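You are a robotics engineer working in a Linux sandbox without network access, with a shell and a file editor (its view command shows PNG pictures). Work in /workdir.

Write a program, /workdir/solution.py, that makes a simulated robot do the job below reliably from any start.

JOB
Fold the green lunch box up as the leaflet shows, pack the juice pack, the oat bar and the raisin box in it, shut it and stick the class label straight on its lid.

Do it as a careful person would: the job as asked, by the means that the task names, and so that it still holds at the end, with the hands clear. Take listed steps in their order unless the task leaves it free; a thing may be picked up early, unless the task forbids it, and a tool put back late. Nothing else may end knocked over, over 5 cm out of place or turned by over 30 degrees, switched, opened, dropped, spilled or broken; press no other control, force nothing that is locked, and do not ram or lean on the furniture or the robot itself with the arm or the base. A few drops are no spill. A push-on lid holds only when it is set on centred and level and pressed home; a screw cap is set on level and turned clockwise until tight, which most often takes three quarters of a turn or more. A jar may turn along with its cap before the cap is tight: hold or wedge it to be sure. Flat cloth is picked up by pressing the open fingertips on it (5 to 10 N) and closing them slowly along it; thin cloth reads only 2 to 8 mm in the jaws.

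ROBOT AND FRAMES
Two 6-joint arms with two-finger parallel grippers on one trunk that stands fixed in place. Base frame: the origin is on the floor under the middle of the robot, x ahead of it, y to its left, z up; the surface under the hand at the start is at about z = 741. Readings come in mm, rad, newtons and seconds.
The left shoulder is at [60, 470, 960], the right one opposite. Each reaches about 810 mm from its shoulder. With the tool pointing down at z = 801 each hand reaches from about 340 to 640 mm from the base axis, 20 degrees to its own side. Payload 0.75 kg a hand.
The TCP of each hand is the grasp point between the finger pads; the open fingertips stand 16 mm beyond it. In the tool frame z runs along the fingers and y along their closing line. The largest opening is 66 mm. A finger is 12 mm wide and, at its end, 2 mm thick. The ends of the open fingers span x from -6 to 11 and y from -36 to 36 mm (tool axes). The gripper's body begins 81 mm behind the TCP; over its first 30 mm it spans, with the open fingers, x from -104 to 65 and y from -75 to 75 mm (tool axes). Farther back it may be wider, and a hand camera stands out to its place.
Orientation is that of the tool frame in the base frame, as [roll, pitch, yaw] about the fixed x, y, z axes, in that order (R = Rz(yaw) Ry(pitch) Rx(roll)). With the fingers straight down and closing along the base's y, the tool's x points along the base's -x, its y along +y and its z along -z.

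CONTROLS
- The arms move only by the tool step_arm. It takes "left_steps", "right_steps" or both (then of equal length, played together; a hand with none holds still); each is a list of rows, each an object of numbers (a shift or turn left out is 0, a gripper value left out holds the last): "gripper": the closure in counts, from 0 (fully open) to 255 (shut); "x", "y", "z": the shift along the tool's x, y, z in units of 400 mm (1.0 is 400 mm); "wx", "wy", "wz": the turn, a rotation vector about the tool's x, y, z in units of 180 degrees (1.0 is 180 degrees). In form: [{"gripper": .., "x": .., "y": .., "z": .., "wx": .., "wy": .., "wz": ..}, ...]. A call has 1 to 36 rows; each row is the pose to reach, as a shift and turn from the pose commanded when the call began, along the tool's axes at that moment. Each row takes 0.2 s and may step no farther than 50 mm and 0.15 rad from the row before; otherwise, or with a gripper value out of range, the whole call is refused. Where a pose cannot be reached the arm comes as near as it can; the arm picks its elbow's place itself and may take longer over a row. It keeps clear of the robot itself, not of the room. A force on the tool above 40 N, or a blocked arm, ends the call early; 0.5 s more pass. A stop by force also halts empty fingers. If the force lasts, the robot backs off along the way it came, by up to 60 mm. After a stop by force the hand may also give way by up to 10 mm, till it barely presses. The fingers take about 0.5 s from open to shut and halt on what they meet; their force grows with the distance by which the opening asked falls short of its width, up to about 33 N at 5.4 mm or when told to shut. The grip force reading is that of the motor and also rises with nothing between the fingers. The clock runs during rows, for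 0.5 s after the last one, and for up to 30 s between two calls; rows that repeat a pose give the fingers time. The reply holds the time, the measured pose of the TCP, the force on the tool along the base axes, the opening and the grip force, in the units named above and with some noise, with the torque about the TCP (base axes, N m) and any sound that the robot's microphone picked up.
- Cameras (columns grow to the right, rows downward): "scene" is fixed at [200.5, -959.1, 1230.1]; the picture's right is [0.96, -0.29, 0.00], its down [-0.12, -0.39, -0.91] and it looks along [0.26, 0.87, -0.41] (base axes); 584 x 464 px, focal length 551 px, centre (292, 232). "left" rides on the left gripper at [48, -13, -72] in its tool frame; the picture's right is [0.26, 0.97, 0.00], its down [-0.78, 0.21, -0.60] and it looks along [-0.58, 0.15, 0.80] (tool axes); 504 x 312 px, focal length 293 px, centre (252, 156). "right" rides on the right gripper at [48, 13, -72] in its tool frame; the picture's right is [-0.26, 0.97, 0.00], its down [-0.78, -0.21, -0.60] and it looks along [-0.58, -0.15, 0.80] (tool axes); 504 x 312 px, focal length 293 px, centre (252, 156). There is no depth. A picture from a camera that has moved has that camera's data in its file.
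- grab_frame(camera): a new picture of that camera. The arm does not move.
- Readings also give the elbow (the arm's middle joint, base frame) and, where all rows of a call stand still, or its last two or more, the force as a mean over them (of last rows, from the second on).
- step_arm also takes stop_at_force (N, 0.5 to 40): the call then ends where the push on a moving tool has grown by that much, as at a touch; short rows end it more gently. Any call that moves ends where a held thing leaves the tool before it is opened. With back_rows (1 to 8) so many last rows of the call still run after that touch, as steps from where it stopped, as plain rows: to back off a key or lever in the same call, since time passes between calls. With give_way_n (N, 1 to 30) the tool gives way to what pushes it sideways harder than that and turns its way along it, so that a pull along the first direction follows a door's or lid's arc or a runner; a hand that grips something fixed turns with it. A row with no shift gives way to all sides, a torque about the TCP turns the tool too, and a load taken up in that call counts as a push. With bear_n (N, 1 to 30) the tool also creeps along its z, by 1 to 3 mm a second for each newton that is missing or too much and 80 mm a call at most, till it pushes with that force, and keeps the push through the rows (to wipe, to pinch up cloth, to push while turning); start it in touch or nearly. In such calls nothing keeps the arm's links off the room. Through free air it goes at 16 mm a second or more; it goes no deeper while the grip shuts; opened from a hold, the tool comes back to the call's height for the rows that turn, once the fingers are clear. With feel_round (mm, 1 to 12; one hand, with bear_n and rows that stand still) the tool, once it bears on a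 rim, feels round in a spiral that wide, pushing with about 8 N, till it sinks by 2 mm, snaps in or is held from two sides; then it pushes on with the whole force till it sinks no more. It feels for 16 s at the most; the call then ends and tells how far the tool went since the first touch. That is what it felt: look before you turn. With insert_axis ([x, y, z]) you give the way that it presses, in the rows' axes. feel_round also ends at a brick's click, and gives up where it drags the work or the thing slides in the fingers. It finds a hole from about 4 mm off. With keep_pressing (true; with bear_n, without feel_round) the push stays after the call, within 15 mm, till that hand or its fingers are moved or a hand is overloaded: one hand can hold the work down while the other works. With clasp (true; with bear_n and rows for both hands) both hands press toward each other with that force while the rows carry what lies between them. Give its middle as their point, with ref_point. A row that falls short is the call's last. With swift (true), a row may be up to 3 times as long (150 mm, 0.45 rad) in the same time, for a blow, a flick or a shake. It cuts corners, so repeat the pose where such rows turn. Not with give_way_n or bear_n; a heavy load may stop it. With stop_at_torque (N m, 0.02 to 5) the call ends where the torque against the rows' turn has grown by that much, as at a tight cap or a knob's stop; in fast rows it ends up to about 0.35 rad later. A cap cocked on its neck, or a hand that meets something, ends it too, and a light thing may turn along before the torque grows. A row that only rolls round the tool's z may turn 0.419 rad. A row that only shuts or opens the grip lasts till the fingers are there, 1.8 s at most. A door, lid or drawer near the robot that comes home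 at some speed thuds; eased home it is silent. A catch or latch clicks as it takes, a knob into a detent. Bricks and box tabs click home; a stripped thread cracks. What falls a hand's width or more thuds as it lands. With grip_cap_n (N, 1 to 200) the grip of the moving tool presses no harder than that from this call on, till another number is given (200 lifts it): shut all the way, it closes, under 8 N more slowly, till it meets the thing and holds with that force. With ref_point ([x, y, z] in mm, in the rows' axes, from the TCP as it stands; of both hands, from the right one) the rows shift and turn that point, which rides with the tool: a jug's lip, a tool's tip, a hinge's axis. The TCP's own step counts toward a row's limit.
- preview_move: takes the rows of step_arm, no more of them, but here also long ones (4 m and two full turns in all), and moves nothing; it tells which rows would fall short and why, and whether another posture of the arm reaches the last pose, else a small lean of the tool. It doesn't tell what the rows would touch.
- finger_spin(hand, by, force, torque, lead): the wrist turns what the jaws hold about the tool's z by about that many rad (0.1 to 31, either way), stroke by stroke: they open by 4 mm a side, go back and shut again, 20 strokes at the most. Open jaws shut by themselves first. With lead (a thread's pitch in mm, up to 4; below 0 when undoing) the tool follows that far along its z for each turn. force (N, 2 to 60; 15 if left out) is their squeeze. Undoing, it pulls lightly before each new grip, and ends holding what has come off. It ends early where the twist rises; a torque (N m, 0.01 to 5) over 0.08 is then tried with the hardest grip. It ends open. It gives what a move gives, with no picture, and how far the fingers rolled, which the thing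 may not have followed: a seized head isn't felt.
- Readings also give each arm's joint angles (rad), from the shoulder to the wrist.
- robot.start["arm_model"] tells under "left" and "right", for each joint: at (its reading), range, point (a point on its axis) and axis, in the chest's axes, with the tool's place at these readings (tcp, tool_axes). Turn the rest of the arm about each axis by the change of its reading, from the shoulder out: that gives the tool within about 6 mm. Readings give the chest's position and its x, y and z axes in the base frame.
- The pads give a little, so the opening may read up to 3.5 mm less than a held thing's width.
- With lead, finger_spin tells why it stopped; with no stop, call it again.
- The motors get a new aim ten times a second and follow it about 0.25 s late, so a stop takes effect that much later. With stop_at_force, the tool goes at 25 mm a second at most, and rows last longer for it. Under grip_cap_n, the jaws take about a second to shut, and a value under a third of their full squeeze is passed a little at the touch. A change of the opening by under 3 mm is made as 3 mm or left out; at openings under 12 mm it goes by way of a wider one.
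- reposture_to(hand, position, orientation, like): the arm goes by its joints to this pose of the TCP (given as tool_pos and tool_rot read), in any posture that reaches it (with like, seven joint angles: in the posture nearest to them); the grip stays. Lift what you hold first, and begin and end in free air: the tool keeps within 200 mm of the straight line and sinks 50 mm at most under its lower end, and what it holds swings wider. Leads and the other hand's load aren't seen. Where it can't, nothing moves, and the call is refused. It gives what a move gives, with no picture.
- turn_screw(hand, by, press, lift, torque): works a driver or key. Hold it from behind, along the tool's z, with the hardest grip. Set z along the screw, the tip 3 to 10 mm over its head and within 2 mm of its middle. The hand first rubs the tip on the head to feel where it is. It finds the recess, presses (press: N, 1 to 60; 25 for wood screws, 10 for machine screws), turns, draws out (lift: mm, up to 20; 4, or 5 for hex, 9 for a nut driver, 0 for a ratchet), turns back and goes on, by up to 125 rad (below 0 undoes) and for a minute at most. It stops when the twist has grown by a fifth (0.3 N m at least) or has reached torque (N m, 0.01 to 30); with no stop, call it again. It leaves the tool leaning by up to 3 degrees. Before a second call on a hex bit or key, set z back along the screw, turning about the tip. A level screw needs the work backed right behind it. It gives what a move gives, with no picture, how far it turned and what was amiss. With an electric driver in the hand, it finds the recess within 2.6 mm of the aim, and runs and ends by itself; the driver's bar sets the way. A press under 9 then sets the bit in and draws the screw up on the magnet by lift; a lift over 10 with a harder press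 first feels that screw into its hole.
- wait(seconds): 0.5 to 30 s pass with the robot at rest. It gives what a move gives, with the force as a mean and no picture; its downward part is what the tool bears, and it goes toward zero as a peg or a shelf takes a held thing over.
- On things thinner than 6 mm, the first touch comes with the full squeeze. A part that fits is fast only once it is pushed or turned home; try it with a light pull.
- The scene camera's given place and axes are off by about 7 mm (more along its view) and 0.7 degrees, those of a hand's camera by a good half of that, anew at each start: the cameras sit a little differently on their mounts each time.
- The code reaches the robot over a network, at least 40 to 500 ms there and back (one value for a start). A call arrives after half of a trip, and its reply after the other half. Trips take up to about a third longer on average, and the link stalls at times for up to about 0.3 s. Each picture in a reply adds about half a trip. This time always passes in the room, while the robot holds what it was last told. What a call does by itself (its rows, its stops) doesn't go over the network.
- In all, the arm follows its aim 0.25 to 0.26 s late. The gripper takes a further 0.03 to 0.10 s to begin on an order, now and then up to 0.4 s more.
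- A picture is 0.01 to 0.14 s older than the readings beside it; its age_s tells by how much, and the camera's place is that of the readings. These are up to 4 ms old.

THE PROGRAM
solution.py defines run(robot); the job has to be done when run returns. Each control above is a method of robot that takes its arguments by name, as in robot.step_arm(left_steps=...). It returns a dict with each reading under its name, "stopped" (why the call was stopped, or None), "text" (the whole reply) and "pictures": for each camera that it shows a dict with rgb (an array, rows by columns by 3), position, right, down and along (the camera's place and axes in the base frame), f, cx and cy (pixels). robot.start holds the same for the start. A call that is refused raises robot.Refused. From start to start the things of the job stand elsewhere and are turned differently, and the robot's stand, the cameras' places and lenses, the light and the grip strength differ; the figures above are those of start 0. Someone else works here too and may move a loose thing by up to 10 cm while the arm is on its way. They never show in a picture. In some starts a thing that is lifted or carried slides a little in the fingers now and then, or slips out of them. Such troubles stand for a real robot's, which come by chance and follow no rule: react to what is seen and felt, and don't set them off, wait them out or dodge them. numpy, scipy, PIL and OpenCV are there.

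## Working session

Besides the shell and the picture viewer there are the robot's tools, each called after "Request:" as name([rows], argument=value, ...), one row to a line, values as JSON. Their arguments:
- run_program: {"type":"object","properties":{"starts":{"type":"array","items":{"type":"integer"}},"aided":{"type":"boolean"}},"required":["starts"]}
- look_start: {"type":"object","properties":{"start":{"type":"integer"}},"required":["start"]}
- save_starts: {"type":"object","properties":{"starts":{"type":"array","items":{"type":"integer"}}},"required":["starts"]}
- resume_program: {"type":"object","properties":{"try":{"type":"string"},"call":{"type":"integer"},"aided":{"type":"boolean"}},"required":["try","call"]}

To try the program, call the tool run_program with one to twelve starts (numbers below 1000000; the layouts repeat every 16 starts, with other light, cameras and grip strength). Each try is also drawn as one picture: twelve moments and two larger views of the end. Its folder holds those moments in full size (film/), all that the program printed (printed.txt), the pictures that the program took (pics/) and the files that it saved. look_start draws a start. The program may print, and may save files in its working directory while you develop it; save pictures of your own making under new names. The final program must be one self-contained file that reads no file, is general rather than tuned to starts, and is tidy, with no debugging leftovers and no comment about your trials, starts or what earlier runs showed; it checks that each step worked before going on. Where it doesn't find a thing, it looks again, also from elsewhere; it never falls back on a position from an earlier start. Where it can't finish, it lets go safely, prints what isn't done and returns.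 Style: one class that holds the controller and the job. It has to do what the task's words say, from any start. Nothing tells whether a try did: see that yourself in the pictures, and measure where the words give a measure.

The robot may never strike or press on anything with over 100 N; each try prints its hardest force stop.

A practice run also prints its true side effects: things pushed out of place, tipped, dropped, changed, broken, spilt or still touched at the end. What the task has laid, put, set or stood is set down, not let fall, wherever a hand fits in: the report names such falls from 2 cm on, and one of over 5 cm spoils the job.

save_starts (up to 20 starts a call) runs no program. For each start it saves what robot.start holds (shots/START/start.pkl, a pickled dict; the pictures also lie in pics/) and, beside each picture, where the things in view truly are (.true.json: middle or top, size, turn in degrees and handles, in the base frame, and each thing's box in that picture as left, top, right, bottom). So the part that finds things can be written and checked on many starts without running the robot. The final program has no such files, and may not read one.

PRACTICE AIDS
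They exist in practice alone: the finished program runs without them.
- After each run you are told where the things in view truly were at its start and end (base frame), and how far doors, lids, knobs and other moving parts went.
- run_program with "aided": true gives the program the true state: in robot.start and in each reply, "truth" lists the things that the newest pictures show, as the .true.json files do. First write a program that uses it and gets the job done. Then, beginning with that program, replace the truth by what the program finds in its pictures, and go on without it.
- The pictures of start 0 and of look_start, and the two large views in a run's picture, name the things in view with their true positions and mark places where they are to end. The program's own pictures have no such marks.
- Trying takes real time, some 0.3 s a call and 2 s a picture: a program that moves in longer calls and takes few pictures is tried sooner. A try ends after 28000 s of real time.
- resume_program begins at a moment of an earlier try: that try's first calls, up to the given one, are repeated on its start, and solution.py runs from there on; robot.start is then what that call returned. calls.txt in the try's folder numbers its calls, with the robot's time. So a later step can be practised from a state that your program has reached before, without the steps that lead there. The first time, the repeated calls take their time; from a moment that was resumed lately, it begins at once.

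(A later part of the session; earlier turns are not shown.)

```bash
cd /workdir; cat dev/src/30_sight.py
```

```text
    # ---- Seeing: one Kalman estimate of the box, the joint offsets and the cameras' mounts ----

    def snap(self, camera):
        return self.prepare(camera, self.robot.grab_frame(camera=camera)['pictures'][camera])

    def prepare(self, camera, picture):
        """A picture with its colours balanced, and what is needed to draw the scene into it."""
        rgb = cv2.GaussianBlur(np.float32(picture['rgb']), (0, 0), 0.7)
        grey = rgb[(rgb.min(2) > 50) & (rgb.max(2) < 245) & (rgb[..., 1] < 1.12 * rgb[..., 0]) & (rgb.min(2) > 0.6 * rgb.max(2))]
        if len(grey) > 10000:
            self.casts[camera].append(np.median(grey / grey[:, 1:2], axis=0))
        rgb /= np.median(self.casts[camera] or [np.ones(3)], axis=0)
        red, green, blue = np.moveaxis(rgb, 2, 0)
        excess = np.minimum(green - red, 3 * (green - blue))
        card = np.clip((excess / (green + 8) - 0.06) / 0.28, 0, 1)
        mount = frame(np.array(picture['position'], float), np.array(picture['along']), np.array(picture['down']))
        joints = {hand: self.read_joints(hand) for hand in HANDS}
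        if camera in HANDS:
            mount = inv(self.forward(camera, joints[camera])) @ mount
        return SimpleNamespace(
            camera=camera, rgb=rgb, excess=excess, card=card, mount=mount, joints=joints, jitter=np.zeros(6),
            vote=(2 * card - 1) * np.clip((rgb.max(2) - 30) / 25, 0, 1), focal=picture['f'],
            centre=vec(picture['cx'], picture['cy']) - 0.5, widths={hand: self.reply[hand + '_gripper_width'] for hand in HANDS})

    def eye(self, view, state=None):
        """The camera's true pose and focal length."""
        errors = (self.state if state is None else state)[BLOCK[view.camera]:][:13]
        mount = errors[6:12] + view.jitter
        pose = view.mount @ shift(mount[3:]) @ turn(mount[:3])
        if view.camera in HANDS:
            pose = self.forward(view.camera, view.joints[view.camera] + np.radians(errors[:6])) @ pose
        return pose, view.focal * (1 + errors[12] / 100)

    def project(self, view, points, state=None):
        pose, focal = self.eye(view, state)
        local = (points - pose[:3, 3]) @ pose[:3, :3]
        return view.centre + focal * local[..., :2] / np.maximum(local[..., 2:], 1.0)

    def on_level(self, view, pixels, height):
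        """The points at this height that the pixels show."""
        pose, focal = self.eye(view)
        rays = np.insert((pixels - view.centre) / focal, 2, 1, axis=-1) @ pose[:3, :3].T
        return pose[:3, 3] + rays * (height - pose[2, 3]) / np.minimum(rays[..., 2:], -1e-3)

    @staticmethod
    def sample(image, pixels):
        pixels = np.float32(pixels)
        return cv2.remap(image, pixels[..., 0], pixels[..., 1], cv2.INTER_LINEAR)

    @staticmethod
    def in_picture(view, pixels, border=4):
        return ((pixels > border) & (pixels < np.array(view.card.shape[::-1]) - 1 - border)).all(-1)

    def screened(self, view, points, state=None, without=()):
        """Which points the robot or the other things may hide in this view."""
        state = self.state if state is None else state
        eye = self.eye(view, state)[0][:3, 3]
        result = self.hidden(eye, points, self.room_bodies(without), 4)
        for hand in HANDS:
            q = view.joints[hand] + np.radians(state[BLOCK[hand]:][:6])
            bodies = self.arm_bodies(hand, q, view.widths[hand])
            if hand == view.camera:
                result |= self.hidden(eye, points, bodies[-2:], 2.5)
            else:
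                result |= self.hidden(eye, points, bodies + [(self.pedestal, shift(SHOULDER[hand]))], 8)
        return result

    def edges(self, view, state, names):
        """Points on those rims of the panels' green faces that stand out, with their pixels and normals in the picture."""
        eye = self.eye(view, state)[0][:3, 3]
        poses = self.panel_poses(state)
        parts = []
        for name in names:
            panel, pose = self.panels[name], poses[name]
            inside = apply(inv(pose), eye)[2] > CARD / 2
            used = panel.cut | (not inside and abs(state[panel.index]) > 45) & (panel.outward @ panel.out < -0.99)
            outward = panel.outward[used] @ pose[:3, :3].T
            moved_by = np.zeros((used.sum(), STATES))
            moved_by[:, list(range(CREASES.start)) + panel.chain] = 1
            near, far = (apply(pose, panel.rim[used] + face * CARD * Z) for face in (inside, not inside))
            parts.append((near, far, outward, np.cross(outward, pose[:3, 2]), moved_by))
        points, far, outward, along, moved_by = (np.vstack(part) for part in zip(*parts))
        pixels, behind, inner, ahead = self.project(view, np.array([points, far, points - 25 * outward, points + along]), state)
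        normals = unit(ahead - pixels)[:, ::-1] * (1, -1)
        depth = ((pixels - inner) * normals).sum(1)
        normals *= np.sign(depth)[:, None]
        distinct = self.sample(self.silhouette(view, state), (pixels + 3.5 * normals)[None])[0] == 0
        distinct |= ((behind - pixels) * normals).sum(1) > 1.2
        kept = np.flatnonzero(distinct & self.in_picture(view, pixels) & (np.abs(depth) > 3) & (norm(points - eye, axis=1) > 45))
        both = np.vstack([points[kept], points[kept] - outward[kept] * 75 / np.abs(depth[kept, None])])
        covered = self.hidden(eye, both + 0.5 * unit(eye - both), self.box_bodies(state)).reshape(2, -1).any(0)
        kept = kept[~covered & ~self.screened(view, points[kept], state)]
        weights = np.minimum(1, norm(ahead - pixels, axis=1))
        return points[kept], pixels[kept], normals[kept], weights[kept], moved_by[kept]

    def silhouette(self, view, state):
        mask = np.zeros(view.card.shape, np.uint8)
        for body, pose in self.box_bodies(state):
            pixels = np.clip(self.project(view, apply(pose, body.corners), state), -4000, 4000)
            cv2.fillConvexPoly(mask, cv2.convexHull(np.int32(np.round(4 * pixels))), 1, shift=2)
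        return mask

    def match(self, view, pixels, normals, scale):
        """How far along each normal the green ends, and how clearly."""
        steps = np.arange(-8, 9)
        lines = pixels[:, None] + scale * steps[:, None] * normals[:, None]
        card = self.sample(view.card, lines)
        drop = (card[:, :-3] + card[:, 1:-2] - card[:, 2:-1] - card[:, 3:]) / 2 * self.in_picture(view, lines[:, 3:], 0)
        places = steps[1:-2] + 0.5
        if scale > 1:
            drop *= self.sample(view.vote, lines)[:, 3:] < -0.5
        best = (drop / (1 + (places / 5) ** 2)).argmax(1)
        offsets = places[best]
        if scale == 1:
            fall = np.maximum(-np.diff(self.sample(view.excess, lines)), 1e-3) ** 2
            fall *= np.abs(steps[1:] - 0.5 - offsets[:, None]) <= 2
            offsets = (fall * (steps[1:] - 0.5)).sum(1) / fall.sum(1)
        return scale * offsets, drop[np.arange(len(best)), best]

    def twists(self, view, state):
        """For each entry of the estimate and of the view's jitter, the motion (turn, shift) that it stands for."""
        twists = np.zeros((STATES + 6, 6))

        def about(axis, point):
            return np.radians(np.r_[axis, np.cross(point, axis)])

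        twists[:3, 3:] = np.eye(3)
        twists[YAW] = about(Z, state[:3])
        for name, pose in self.panel_poses(state).items():
            panel, way = (self.panels['back'], -1) if name == 'floor' else (self.panels[name], 1)
            twists[self.panels[name].index] = about(way * pose[:3, :3] @ panel.axis, apply(pose, panel.pivot))
        first, pose = BLOCK[view.camera], self.eye(view, state)[0]
        if view.camera in HANDS:
            links = self.links(view.camera, view.joints[view.camera] + np.radians(state[first:first + 6]))
            twists[first:first + 6] = [about(link[:3, axis], link[:3, 3]) for link, axis in zip(links, JOINT_AXES)]
        twists[first + 6:first + 9] = [about(axis, pose[:3, 3]) for axis in pose[:3, :3].T]
        twists[first + 9:first + 12, 3:] = pose[:3, :3].T
        twists[STATES:] = twists[first + 6:first + 12]
        return twists

    def residuals(self, view, state, names, scale):
        """The misfit of the box's edges in pixels, their weights, and how the estimate moves them."""
        points, pixels, normals, weights, moved_by = self.edges(view, state, names)
        if not len(points):
            return np.zeros(0), np.zeros(0), np.zeros((0, STATES + 6))
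        offsets, clearness = self.match(view, pixels, normals, scale)
        weights = weights * (clearness > (0.5 if scale > 1 else 0.2))
        if scale > 1:
            weights *= self.sample(self.silhouette(view, state), (pixels + (8 + scale) * normals)[None])[0] == 0
        pose, focal = self.eye(view, state)
        slant = ((pixels - view.centre) * normals).sum(1)
        pull = np.c_[focal * normals, -slant] @ pose[:3, :3].T / ((points - pose[:3, 3]) @ pose[:3, 2])[:, None]
        moved_by[:, CREASES.stop:] = -1
        slopes = np.c_[np.cross(points, pull), pull] @ self.twists(view, state).T * np.c_[moved_by, -np.ones((len(points), 6))]
        slopes[:, BLOCK[view.camera] + 12] = slant / 100
        return offsets, weights, slopes

    def fit(self, views, state, scales, names):
        """Refines a guess against the views, from coarse to fine, held by what was known before."""
        size = STATES + 6 * len(views)
        known = np.diag(np.r_[np.zeros(STATES), np.tile([0.08] * 3 + [0.4] * 3, len(views)) ** -2.0])
        known[:STATES, :STATES] = inv(self.covariance)
        before, guess = (np.r_[values, np.zeros(size - STATES)] for values in (self.state, state))
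        for scale in scales:
            parts = []
            for i, view in enumerate(views):
                own = STATES + 6 * i + np.arange(6)
                view.jitter = guess[own]
                offsets, weights, slopes = self.residuals(view, guess[:STATES], names, scale)
                wide = np.zeros((len(offsets), size))
                wide[:, np.r_[:STATES, own]] = slopes
                parts.append((offsets, weights, wide))
            offsets, weights, slopes = (np.concatenate(part) for part in zip(*parts))
            step = np.zeros(size)
            for tolerance in (4, 2, 1, 1):
                trust = weights / (1 + ((offsets - slopes @ step) / (tolerance * scale)) ** 2) ** 2 / (1.5 * scale) ** 2
                information = known + slopes.T * trust @ slopes
                step = np.linalg.solve(information, slopes.T @ (trust * offsets) + known @ (before - guess))
            guess = guess + step
        return guess[:STATES], inv(information)[:STATES, :STATES]

    def agreement(self, view, state, names, tolerance=2.5):
        """The length of rim that should show, and how much of it does."""
        _, pixels, normals, weights, _ = self.edges(view, state, names)
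        if not len(pixels):
            return np.zeros(2)
        offsets, clearness = self.match(view, pixels, normals, 1)
        weights = weights * (self.sample(view.rgb, (pixels - 3 * normals)[None])[0].max(1) > 35)
        return vec(weights.sum(), weights @ (np.clip(clearness / 0.25, 0, 1) * np.exp(-0.5 * (offsets / tolerance) ** 2)))

    def likeness(self, views, state):
        """How well a guess explains the views, by area and by edges."""
        return sum((view.vote * self.silhouette(view, state)).sum() + self.agreement(view, state, self.panels) @ (-25, 60)
                   for view in views)

    def search(self, views, state, reach, yaws):
        """The place on the table, within reach of the guess, where the box covers most green."""
        state = state.copy()
        points = apply(inv(self.footing(state)), self.cloud(self.box_bodies(state)))
        points = points[self.random.choice(len(points), 300, replace=False)]
        for span, turns in ((reach, yaws), (reach / 8, np.arange(-8, 9, 2))):
            places = state[:3] + corners(*[np.linspace(-span, span, 25)] * 2, (0,))
            turns = state[YAW] + turns
            scores = np.array([sum(self.sample(view.vote, self.project(view, places[:, None] + apply(turn(Z, yaw), points))).sum(1)
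                                   for view in views) for yaw in turns])
            i, j = np.unravel_index(scores.argmax(), scores.shape)
            state[:3], state[YAW] = places[j], turns[i]
        return state

    def direction(self, *names):
        """The change of the estimate in which these creases move together."""
        return np.eye(STATES)[[self.panels[name].index for name in names]].sum(0)

    def loosen(self, slide=6.0, bend=2.0):
        """Allows for what a touch may have done to the box."""
        doubt = np.zeros(STATES)
        doubt[[BOX_X, BOX_Y, YAW]] = slide, slide, slide / 2
        doubt[TIPPED:CREASES.stop] = np.where(np.abs(self.state[TIPPED:CREASES.stop]) > 4, bend, bend / 2)
        self.covariance += np.diag(doubt ** 2)

    def observe(self, views, doubts=(), scales=(5, 2.5, 1, 1)):
        """Updates the estimate from the views. A doubt is (names of creases, lowest, highest angle) to scan over."""
        moving = {self.panels[name].index for names, _, _ in doubts for name in names}
        steady = [name for name, panel in self.panels.items() if not moving & set(panel.chain)]
        for names, _, _ in doubts:
            self.covariance += 20 ** 2 * np.outer(self.direction(*names), self.direction(*names))
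        for lost in (False, True):
            state = self.state
            if lost:
                self.loosen(slide=40)
                state = self.search(views, state, 130, np.arange(-40, 41, 8))
            if doubts:
                state = self.fit(views, state, scales[:-1], steady)[0]
            for names, low, high in list(doubts) * min(len(doubts), 2):
                change = self.direction(*names)
                guesses = [state + change * (angle - state[self.panels[names[0]].index]) for angle in spread(low, high, 3 / len(names))]
                state = max(guesses, key=lambda guess: self.likeness(views, guess))
            state, covariance = self.fit(views, state, scales, self.panels)
            expected, found = sum(self.agreement(view, state, self.panels) for view in views)
            self.quality = (expected, found)
            if found > max(0.6 * expected, 15):
                self.state, self.covariance = state, covariance
                return True
        return False
```

```bash
cd /workdir; cat dev/src/40_plan.py dev/src/50_survey.py
```

```text
    # ---- Planning ----

    def obstacles(self, hand, without=(), other_posture=None):
        """Points on everything but the box and this arm."""
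        other = HANDS[hand == 'left']
        other_arm = self.arm_bodies(other, self.posture(other) if other_posture is None else other_posture, OPEN)
        return self.cloud(self.room_bodies(without) + other_arm + [(self.pedestal, shift(SHOULDER[hand]))])

    def clearance(self, hand, q, opening, points):
        """How far the arm, with what it carries, keeps from the points, the table and itself."""
        bodies = self.arm_bodies(hand, q, opening)
        bodies += [(body, bodies[0][1] @ pose) for body, pose in self.load]
        lowest = min(apply(pose, body.corners)[:, 2].min() for body, pose in bodies)
        return min(lowest - self.state[TABLE], self.gap(bodies, points), self.gap(bodies[4:6], self.cloud(bodies[3:4])) + 5)

    def joint_rows(self, hand, start, goal):
        """Postures from start to goal, near enough to each other to be rows."""
        poses = [self.forward(hand, q) for q in np.linspace(start, goal, 9)]
        need = max(max(norm(b[:3, 3] - a[:3, 3]) / 34, norm(turn_between(a, b)) / 6.2) for a, b in zip(poses, poses[1:]))
        return np.linspace(start, goal, int(max(8 * need, np.abs(goal - start).max() / 0.25)) + 2)[1:]

    def route(self, hand, goal, opening):
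        """A clear way to a posture, through raised postures if need be."""
        start = self.aim[hand] + self.offsets(hand)
        points = np.vstack([self.obstacles(hand), self.cloud(self.box_bodies())])
        ends = [self.clearance(hand, q, opening, points) - 2 for q in (start, goal)]
        for attempt in range(60):
            vias = [q - min(0.15 * attempt, 0.6) * vec(0, 1, 0, 0, 0, 0) + (attempt > 4) * self.random.normal(0, 0.2, 6)
                    for q in (start, goal)]
            if attempt > 4:
                vias = [q + (via - q) * self.random.uniform(0.3, 1.3) for q, via in zip((start, goal), vias)]
            stops = [start] + [np.clip(via, JOINT_LOW, JOINT_HIGH) for via in vias if attempt] + [goal]
            qs = np.vstack([self.joint_rows(hand, a, b) for a, b in zip(stops, stops[1:])])
            if all(self.clearance(hand, qs[i], opening, points) > min(18, ends[0] + 3 * i, ends[1] + 3 * max(len(qs) - 2 - i, 0))
                   for i in self.random.permutation(len(qs))):
                return qs
        raise Setback('there is no clear way for the arm')

    def travel(self, hand, goal, opening=None):
        """Takes a hand to a true posture and makes it the working hand."""
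        if hand != self.hand:
            self.park(self.hand)
        opening = self.opening[hand] if opening is None else opening
        qs = self.route(hand, goal, opening) - self.offsets(hand)
        self.hand = hand
        self.drive(hand, qs, [opening] * len(qs))
        if hand in self.adrift or np.abs(self.read_joints(hand) - qs[-1]).max() > 0.2:
            self.reposture(hand, qs[-1])

    def park(self, hand):
        if np.abs(self.posture(hand) - PARKED).max() > 0.15:
            self.hand = hand
            self.travel(hand, PARKED, OPEN)

    def look(self, target, toward=Z, distance=210.0, insist=4.0, hand=None, roll=None):
        """A hand camera's picture of the target, from as near to the given side as is handy."""
        hand = hand or self.hand
        sides = [unit(toward)] + [vec(cos(a) * cos(e), sin(a) * cos(e), sin(e)) for e in (78, 60, 42) for a in range(0, 360, 30)]
        cameras = np.array([frame(target + distance * side, -side, vec(1, 0.1, 0.01)) @ turn(Z, spin)
                            for side in sides for spin in range(0, 360, 30)])
        qs = self.inverse(hand, cameras @ inv(MOUNT[hand]), 1)
        cost = norm(qs - self.posture(hand), axis=1) + insist * norm(cameras[:, :3, 2] + unit(toward), axis=1)
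        if roll is not None:
            cost += 2 * np.abs(qs[:, 5] - roll)
        points = np.vstack([self.obstacles(hand), self.cloud(self.box_bodies())])
        for i in np.argsort(cost):
            if self.joint_room(qs[i:i + 1]) > 0 and self.clearance(hand, qs[i], OPEN, points) > 22:
                self.travel(hand, qs[i], OPEN)
                return self.snap(hand)
        raise Setback('there is no place to look from')

    @staticmethod
    def at_tip(pose, opening, finger=0):
        """The waypoint that puts the tip of a finger (-1 or 1), or the point between the tips, at a pose."""
        return pose @ shift(-TIP - finger * opening / 2 * Y), opening

    def stroke_is_clear(self, hand, qs, openings, things, panels):
        """The whole hand keeps off the things; all but the fingers keeps off the table and these panels."""
        return all(self.gap(self.arm_bodies(hand, qs[i], openings[i]), things) > 7 and self.clearance(hand, qs[i], None, panels) > 0.5
                   for i in self.random.permutation(len(qs)))

    def review(self, doubts=(), slide=6.0):
        """Looks what a stroke has done to the box, from more sides if the first look leaves it in doubt."""
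        self.loosen(slide)
        views = [self.snap('scene'), self.snap(self.hand)]
        for attempt in range(4):
            if self.observe(views, doubts):
                return
            toward = apply(turn(Z, self.state[YAW] + 50 * (-1) ** attempt), vec(0, -0.5, 1))
            hand_view = self.look(apply(self.footing(), vec(0, 20, 30)), toward, 260)
            views = [self.snap('scene'), hand_view]
        raise Setback('the box cannot be made out')

    def course(self, legs):
        """The poses and openings of a whole stroke, in coarse steps."""
        waypoints = sum(legs.values(), [])
        return self.rows(waypoints[:1] + waypoints, swing=12)

    def placed(self, place):
        """The estimate with the box at another place (x, y, yaw)."""
        state = self.state.copy()
        state[PLACE] = place
        return state

    def choose(self, stroke, margin=0.0):
        """The stroke with a hand, a first posture and a variant that make it; None if there are none."""
        panels = self.cloud(self.box_bodies(without=stroke.moving))
        options = []
        for rank, variant in enumerate(stroke.variants):
            poses, openings = self.course(stroke.plan(**variant))
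            for hand, bend in itertools.product(self.workers, (1, -1)):
                qs = self.inverse(hand, poses, bend)
                room = self.joint_room(qs)
                if room > margin:
                    cost = 0.2 * rank / len(stroke.variants) - min(room, 0.25) + 0.01 * norm(qs[0] - self.posture(hand))
                    options.append((cost, hand, qs, openings, variant))
        for _, hand, qs, openings, variant in sorted(options, key=lambda option: option[0]):
            if self.stroke_is_clear(hand, qs, openings, self.obstacles(hand, stroke.touching, PARKED), panels):
                return (stroke, hand, qs[0], variant) if self.overlap(self.footing()[None], stroke.support)[0] > -10 else None
        return None

    def perform(self, *strokes, may_shift=True):
        """Makes the first of the strokes that is within reach, once the hand has seen that the box is still there."""
        for _ in range(10):
            choice = next(filter(None, map(self.choose, strokes)), None)
            if choice is None:
                if not may_shift:
                    break
                self.make_way(strokes)
                continue
            stroke, hand, q, variant = choice
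            planned, opening = stroke.plan(**variant)['enter'][0]
            self.travel(hand, q, opening)
            self.loosen(1.0, 0.5)
            if not self.observe([self.snap(hand)], scales=(2.5, 1, 1)):
                self.review()
                continue
            legs = stroke.plan(**variant)
            if norm(legs['enter'][0][0][:3, 3] - planned[:3, 3]) < 15:
                self.tries[stroke.name] += 1
                return stroke.act(legs, **variant)
        raise Setback(f'the hand cannot get there to {strokes[0].name}')

    def overlap(self, poses, points):
        """For each pose of the points, how far they lie within the part of the table that is known."""
        moved = poses[:, :2] @ np.insert(points, 3, 1, axis=1).T
        return -(self.table[:, :2] @ moved + self.table[:, 2:]).max((1, 2))

    def room_map(self, without=()):
        """Gives a function that tells for many moves of some points roughly how far they keep from the things."""
        corner, free = vec(-400, -800, self.state[TABLE] - 4), np.ones((180, 250, 40), bool)

        def cells(moves, points):
            moved = np.float32(moves[:, :3] / 8) @ np.float32(np.insert(points, 3, 1, axis=1).T)
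            return tuple(np.clip(np.int32(moved[:, i] - corner[i] / 8), 0, size - 1) for i, size in enumerate(free.shape))

        stand = [(self.pedestal, shift(shoulder)) for shoulder in SHOULDER.values()]
        free[cells(np.eye(4)[None], self.cloud(self.room_bodies(without) + stand))] = False
        distance = 8 * distance_transform_edt(free)
        return lambda moves, points: distance[cells(moves, points)].min(1)

    def scope(self, stroke, moves, distance, only=None):
        """For each way to make a stroke (or only one leg): its joint room and first posture after each move of the box."""
        panels = self.cloud(self.box_bodies(without=stroke.moving))
        supported = self.overlap(moves @ self.footing(), stroke.support) > 0
        for variant, hand in itertools.product(stroke.variants, self.workers):
            poses, openings = self.course({name: leg for name, leg in stroke.plan(**variant).items() if only in (None, name)})
            bodies = [body for pose in poses for body in self.hand_bodies(hand, pose)]
            clear = min(self.gap(bodies, panels, 2), self.cloud(bodies)[:, 2].min() - self.state[TABLE]) > 1
            bodies += [body for waypoint in zip(poses, openings) for body in self.finger_bodies(*waypoint)]
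            swept = thinned(self.cloud(bodies), 22)
            for bend in (1, -1):
                first = self.inverse(hand, moves @ poses[0], bend)
                room = self.joint_room(first[:, None]) * supported * clear
                for some in poses[::5] + [np.array(poses)]:
                    room[room > 0] = self.joint_room(self.inverse(hand, moves[room > 0, None] @ some, bend))
                room[room > 0] *= distance(moves[room > 0], swept) > 18
                yield room, first

    def make_way(self, strokes):
        """Slides the box toward the nearest place where one of the strokes can be made, as far as one grip goes."""
        state, distance = self.state, self.room_map()
        cells = corners(range(29), range(29), range(36))
        places = state[PLACE] + (cells - (14, 14, 0)) * (20, 20, 10)
        moves = standing(places, state[TABLE]) @ inv(self.footing())
        leeway = np.minimum(distance(moves, thinned(self.cloud(self.box_bodies()), 18)),
                            self.overlap(moves @ self.footing(), self.panels['floor'].body.corners) + 30)
        here = (cells == (14, 14, 0)).all(1)
        free = leeway >= min(leeway[here][0], 15)
        cells, places, moves, here, cramp = cells[free], places[free], moves[free], here[free], np.maximum(40 - leeway[free], 0)
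        graph, layers = self.slide_graph(cells, moves, cramp, distance)
        count, (cost, previous) = len(cells), csgraph.dijkstra(graph, True, here.argmax(), True)
        rooms = np.array([np.max([room for room, _ in self.scope(stroke, moves, distance)], 0) for stroke in strokes]).clip(0, 0.25)
        cost = np.where((rooms.max(0) > 0.05) & ~here, cost[:count] + 5 * cramp - 1500 * rooms.sum(0), np.inf)
        for _ in range(25):
            path = [cost.argmin()]
            if np.isinf(cost[path[0]]):
                break
            self.state = self.placed(places[path[0]])
            possible = any(self.choose(stroke, 0.04) for stroke in strokes)
            self.state = state
            cost[np.abs(cells - cells[path[0]]).max(1) <= 1] = np.inf
            while previous[path[0]] >= 0:
                path.insert(0, previous[path[0]])
            held = np.array(list(itertools.takewhile(lambda node: node >= count, path[1:])))
            slide = layers[held[0] // count](places[held % count])
            if possible and self.choose(slide):
                return self.perform(slide, may_shift=False)
        raise Setback(f'there is no room to {strokes[0].name}')

    def expect(self, angles, spread=40, slide=12):
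        """Looks how near some creases have come to the angles that a stroke should have left them at."""
        self.state = self.bent(angles)
        self.review([([name], 0, angle + spread) for name, angle in angles.items()], slide)

    def slide_graph(self, cells, moves, cramp, distance):
        """The efforts of sliding the box between cells: one layer of nodes for the box let go, and one for each grip on it."""
        pairs = cKDTree(cells, boxsize=(99, 99, 36)).query_pairs(1.8, output_type='ndarray')
        a, b = np.vstack([pairs, pairs[:, ::-1]]).T
        effort = norm(wrap(cells[a] - cells[b], 36), axis=1) * (10 + cramp[a] + cramp[b])
        layers, links = [None], []
        for way in (self.sliding, self.dragging):
            stroke = way(self.state[PLACE][None])
            for (start, _), (room, posture) in zip(self.scope(stroke, moves, distance), self.scope(stroke, moves, distance, 'leave')):
                taken, held, base = np.flatnonzero(start > 0.03), np.flatnonzero(room > 0.03), len(layers) * len(cells)
                follows = (np.minimum(room[a], room[b]) > 0.03) & (np.abs(posture[a] - posture[b]).max(1) < 0.5)
                follows &= (cells[a, 2] == cells[b, 2]) | (way == self.sliding)
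                links += [np.c_[a + base, b + base, effort][follows], np.c_[taken, taken + base, 400 - 200 * start[taken]],
                          np.c_[held + base, held, np.ones(len(held))]]
                layers.append(way)
        *ends, efforts = np.vstack(links).T
        return csr_matrix((efforts, np.int32(ends)), [len(layers) * len(cells)] * 2), layers

    # ---- Finding the things ----

    def wake(self):
        """Raises both hands; this also tells exactly what pose they are commanded to."""
        for hand in HANDS:
            self.reposture(hand, self.read_joints(hand) - vec(0, 0.15, 0, 0, 0, 0))

    def find_blank(self):
        view = self.snap('scene')
        for blob in self.blobs(view, view.vote > 0, self.state[TABLE])[:3]:
            self.state[:3] = blob.place
            self.state = self.search([view], self.state, 200, np.arange(0, 360, 10))
            if self.observe([view]):
                return True
        return False

    def calibrate(self, hand):
        """Looks at the blank from many postures, which shows the arm's joint offsets."""
        home = bearing(SHOULDER[hand] - self.state[:3])
        for spot, side, rise, distance, roll in (((0, 50), 0, 65, 330, 0), ((-120, 0), 70, 45, 200, -1.2), ((-90, 140), 160, 65, 180, -2.6),
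                                                 ((110, 110), 0, 80, 170, -2.6), ((130, -50), -90, 45, 180, 0), ((-110, -80), -70, 45, 170, 1.4),
                                                 ((120, 60), 90, 70, 170, 2.6), ((-120, 70), 0, 50, 170, 1.2)):
            toward = vec(cos(home + side) * cos(rise), sin(home + side) * cos(rise), sin(rise))
            with contextlib.suppress(Setback):
                view = self.look(apply(self.footing(), vec(*spot, 0)), toward, distance, hand=hand, roll=roll)
                self.observe([view], scales=(8, 5, 2.5, 1, 1))

    def coverage(self, view, sums, points, poses):
        """For each pose of the points, the votes within their outline; sums holds the votes added up along each row."""
        pixels = np.float32(self.project(view, points @ poses[:, :3, :3].transpose(0, 2, 1) + poses[:, None, :3, 3]) + (0.5, 1))
        top, bottom = np.clip([pixels[..., 1].min(1), pixels[..., 1].max(1)], 0, len(sums) - 1)
        rows = np.linspace(top, bottom, 129)[1::2]
        (x0, y0), (x1, y1) = (pixels[:, ends].T[:, :, None] for ends in np.triu_indices(len(points), 1))
        share = (rows - y0) / np.where(y0 == y1, 1e-6, y1 - y0)
        columns, crossed = np.clip(x0 + share * (x1 - x0), 0, sums.shape[1] - 1), np.abs(share - 0.5) <= 0.5
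        right = columns.max(0, where=crossed, initial=0)
        left = np.minimum(columns.min(0, where=crossed, initial=np.inf), right)
        return (self.sample(sums, np.dstack([right, rows])) - self.sample(sums, np.dstack([left, rows]))).mean(0) * (bottom - top)

    def locate(self, clues, guess, spans):
        """The level pose near a guess (x, y, yaw, z) that covers most votes, and their sum. A clue is (view, votes, points)."""
        clues = [(view, np.cumsum(np.pad(np.float32(votes), 1), axis=1), points) for view, votes, points in clues]
        best = np.array([guess], float)
        for count, narrowing in [(1200, 1)] + [(200, 0.25 * 0.7 ** i) for i in range(12)]:
            trials = best[self.random.integers(len(best), size=count)] + narrowing * self.random.uniform(-1, 1, (count, 4)) * spans
            poses = standing(trials, trials[:, 3])
            scores = sum(self.coverage(*clue, poses) for clue in clues)
            best = trials[np.argsort(-scores)[:20]]
        return poses[scores.argmax()], scores.max()

    def blobs(self, view, mask, height):
        """The patches of a mask that lie near the robot if they are at this height: place, area and pixels, the largest first."""
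        _, marks, sizes, middles = cv2.connectedComponentsWithStats(np.uint8(mask))
        found = []
        for i in 1 + np.flatnonzero(sizes[1:, 4] > 8):
            place, right, below = self.on_level(view, middles[i] + [(0, 0), (1, 0), (0, 1)], height)
            if min(norm(place - shoulder) for shoulder in SHOULDER.values()) < 900:
                found.append(SimpleNamespace(place=place, area=sizes[i, 4] * norm(np.cross(right - place, below - place)), mask=marks == i))
        return sorted(found, key=lambda blob: -blob.area)

    def in_sight(self, view, height, without=()):
        """The pixels in which nothing known hides this level."""
        rows, columns = view.card.shape
        pixels = np.dstack(np.meshgrid(np.arange(1.5, columns, 4), np.arange(1.5, rows, 4)))
        points = self.on_level(view, pixels, height).reshape(-1, 3)
        covered = self.screened(view, points, without=without) | self.hidden(self.eye(view)[0][:3, 3], points, self.box_bodies(), 3)
        return cv2.resize(np.uint8(covered.reshape(pixels.shape[:2])), (columns, rows), interpolation=cv2.INTER_NEAREST) == 0

    @staticmethod
    def standing_out(image, size):
        """Votes for what is brighter than its surroundings."""
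        level = np.log(image + 10)
        return np.clip((level - cv2.GaussianBlur(level, (0, 0), size)) / 0.15, -1, 1)

    def find_leaflet(self, view):
        """Seeks a large bright board with green pictures on it."""
        paper, seen = self.wiped(view.rgb.mean(2), 31), self.in_sight(view, self.state[TABLE], self.things)
        pictures = view.card * seen * (paper > np.percentile(paper, 70))
        if (pictures > 0.2).sum() < 100:
            return False
        level = np.median(paper[pictures > 0.2])
        votes = self.standing_out(paper, 6) + 3 * pictures + np.clip(4 * (paper / level - 0.8), -1, 0) - 0.05
        clues = [(view, np.where(seen, votes, -0.2), LEAFLET)]
        pose, _ = max((self.locate(clues, (*(self.state[:2] + polar(350, a)), a, self.state[TABLE]), (130, 130, 45, 0))
                       for a in range(-120, 121, 30)), key=lambda fit: fit[1])
        self.things['leaflet'] = SimpleNamespace(body=solid(np.vstack([LEAFLET - 8 * X, LEAFLET * (1.2, 1, 0)]) * (1, 1.05, 1), 14), pose=pose)
        return True

    def find_food(self, view, name, near, reach):
        """Fits a piece of food to the picture, lying on the level of near and within reach of it."""
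        size = FOOD[name][0]
        place, votes, count = self.food_clue(view, name, near + size[2] / 2 * Z, reach)
        body = corners(*np.outer(size, (-0.5, 0.5)))
        pose, score = self.locate([(view, votes, body)], (*place[:2], 0, place[2]), (35, 35, 90, 0))
        area = cv2.contourArea(cv2.convexHull(np.float32(self.project(view, apply(pose, body)))))
        self.quality = score / max(area, count)
        if score < 0.45 * max(area, count):
            return False
        self.things[name] = SimpleNamespace(body=solid(body), pose=pose)
        return True

    def label_clues(self, view, place):
        size = max(5 * self.scale_at(view, place), 3)
        return [(view, self.standing_out(self.wiped(view.rgb[..., 1], size), 1.3 * size), LABEL), (view, view.vote, HEADER)]

    def find_label(self, view):
        """Seeks a small green patch beside a white one on something black."""
        height = self.state[TABLE] - FEEDER[0, 2]
        grey, fits = view.rgb.mean(2), []
        seen = cv2.erode(np.uint8(self.in_sight(view, self.state[TABLE], ['feeder'])), np.ones((5, 5))) > 0
        for blob in self.blobs(view, (view.card > 0.25) & (grey > 30) & seen, height):
            if 300 < blob.area < 5000:
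                pose, score = self.locate(self.label_clues(view, blob.place), (*blob.place[:2], 0, height), (35, 35, 180, 0))
                white, black = (np.percentile(self.sample(grey, self.project(view, apply(pose, spots))[None]), 70)
                                for spots in (corners(range(-24, 25, 8), range(-32, 9, 8), (0,)), corners((-46, 46), range(0, 81, 10), (0,))))
                if black and white > max(2.2 * black, 50):
                    fits.append((white / black, pose))
        if fits:
            self.things['feeder'] = SimpleNamespace(body=solid(np.vstack([FEEDER, LABEL])), pose=max(fits, key=lambda fit: fit[0])[1])
        return bool(fits)

    def spot(self, view, image, near, reach, size):
        """The place on the level of near, and within reach of it, where a patch of this size stands out most in the image."""
        steps = np.arange(-reach, reach, 4)
        places = near + corners(steps, steps, (0,))
        plan = self.sample(np.float32(image), self.project(view, places).reshape(len(steps), -1, 2))
        return places[(cv2.GaussianBlur(plan, (0, 0), size / 12) - 1.3 * cv2.GaussianBlur(plan, (0, 0), size / 3)).argmax()]

    def food_clue(self, view, name, near, reach):
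        """The place where the colour of a piece of food shows best, the votes for it there, and how many are in favour."""
        size, hue = FOOD[name]
        tint, strength, brightness = np.moveaxis(cv2.cvtColor(np.float32(view.rgb), cv2.COLOR_RGB2HSV), 2, 0)
        colour = strength * brightness / (brightness + 25) * np.exp(-(wrap(tint - hue) / 26) ** 4)
        place = self.spot(view, colour ** 2, near, reach, size[1])
        colour *= self.filled(view, self.project(view, place + corners((-75, 75), (-75, 75), (-20, 20))))
        patch = self.wiped(np.uint8(colour > max(0.5 * cv2.blur(colour, (3, 3)).max(), 0.2)), 40 * self.scale_at(view, place))
        outlines = cv2.findContours(patch, cv2.RETR_EXTERNAL, cv2.CHAIN_APPROX_SIMPLE)[0]
        if outlines:
            least = 0.15 * max(map(cv2.contourArea, outlines))
            patch = self.filled(view, np.vstack([outline for outline in outlines if cv2.contourArea(outline) >= least]))
        return place, np.where(patch, 1, -0.6 * self.in_sight(view, near[2], self.things)), patch.sum()

    @staticmethod
    def wiped(image, size):
        """The image with dark print up to this size wiped off it."""
        return cv2.morphologyEx(image, cv2.MORPH_CLOSE, cv2.getStructuringElement(cv2.MORPH_ELLIPSE, [int(size / 2) * 2 + 1] * 2))

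    def scale_at(self, view, place):
        """Pixels to the millimetre."""
        pose, focal = self.eye(view)
        return focal / norm(place - pose[:3, 3])

    @staticmethod
    def filled(view, pixels):
        """The mask of the pixels' convex hull."""
        return cv2.fillConvexPoly(np.zeros(view.card.shape, np.uint8), cv2.convexHull(np.int32(np.clip(pixels, -4000, 4000))), 1)

    @staticmethod
    def nearest_hand(place):
        return min(HANDS, key=lambda hand: norm(place - SHOULDER[hand]))

    def find(self, view, name, near, reach):
        return self.find_food(view, name, near, reach) if name in FOOD else self.find_label(view)

    def seek(self, name):
        """Looks for a thing with a hand camera: where the scene camera shows it, else all round the box."""
        self.things.pop(name, None)
        places = [self.state[:2] + polar(400, a) for a in (90, -90, 45, -45, 135, -135, 0)]
        if self.find(self.snap('scene'), name, self.state[:3], 650):
            places.insert(0, self.things.pop(name).pose[:2, 3])
        for place in places:
            place = np.r_[place, self.state[TABLE]]
            with contextlib.suppress(Setback):
                if self.find(self.look(place + 40 * Z, Z, 290, hand=self.nearest_hand(place)), name, place, 250):
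                    return
        raise Setback(f'the {name} is not to be seen')

    def survey(self):
        """Finds all things, and takes the table to be the area that they span."""
        self.wake()
        self.find_blank()
        self.find_leaflet(self.snap('scene'))
        for hand in HANDS:
            self.park(hand)
        if not (self.find_blank() or self.find_blank()):
            raise Setback('the blank is not to be seen')
        self.find_leaflet(self.snap('scene'))
        self.seek('feeder')
        view = self.snap('scene')
        for name in FOOD:
            self.find_food(view, name, self.state[:3], 650)
        self.workers = [hand for hand in HANDS if norm(self.state[:3] - SHOULDER[hand]) < 830]
        for hand in self.workers:
            self.calibrate(hand)
        self.find_leaflet(self.snap('scene'))
        for name in list(FOOD) + ['feeder']:
            self.seek(name)
        points = np.vstack([apply(pose, body.corners) for body, pose in self.room_bodies()[1:] + self.box_bodies()[:1]])
        self.table = ConvexHull(points[:, :2]).equations - (0, 0, 25)
```

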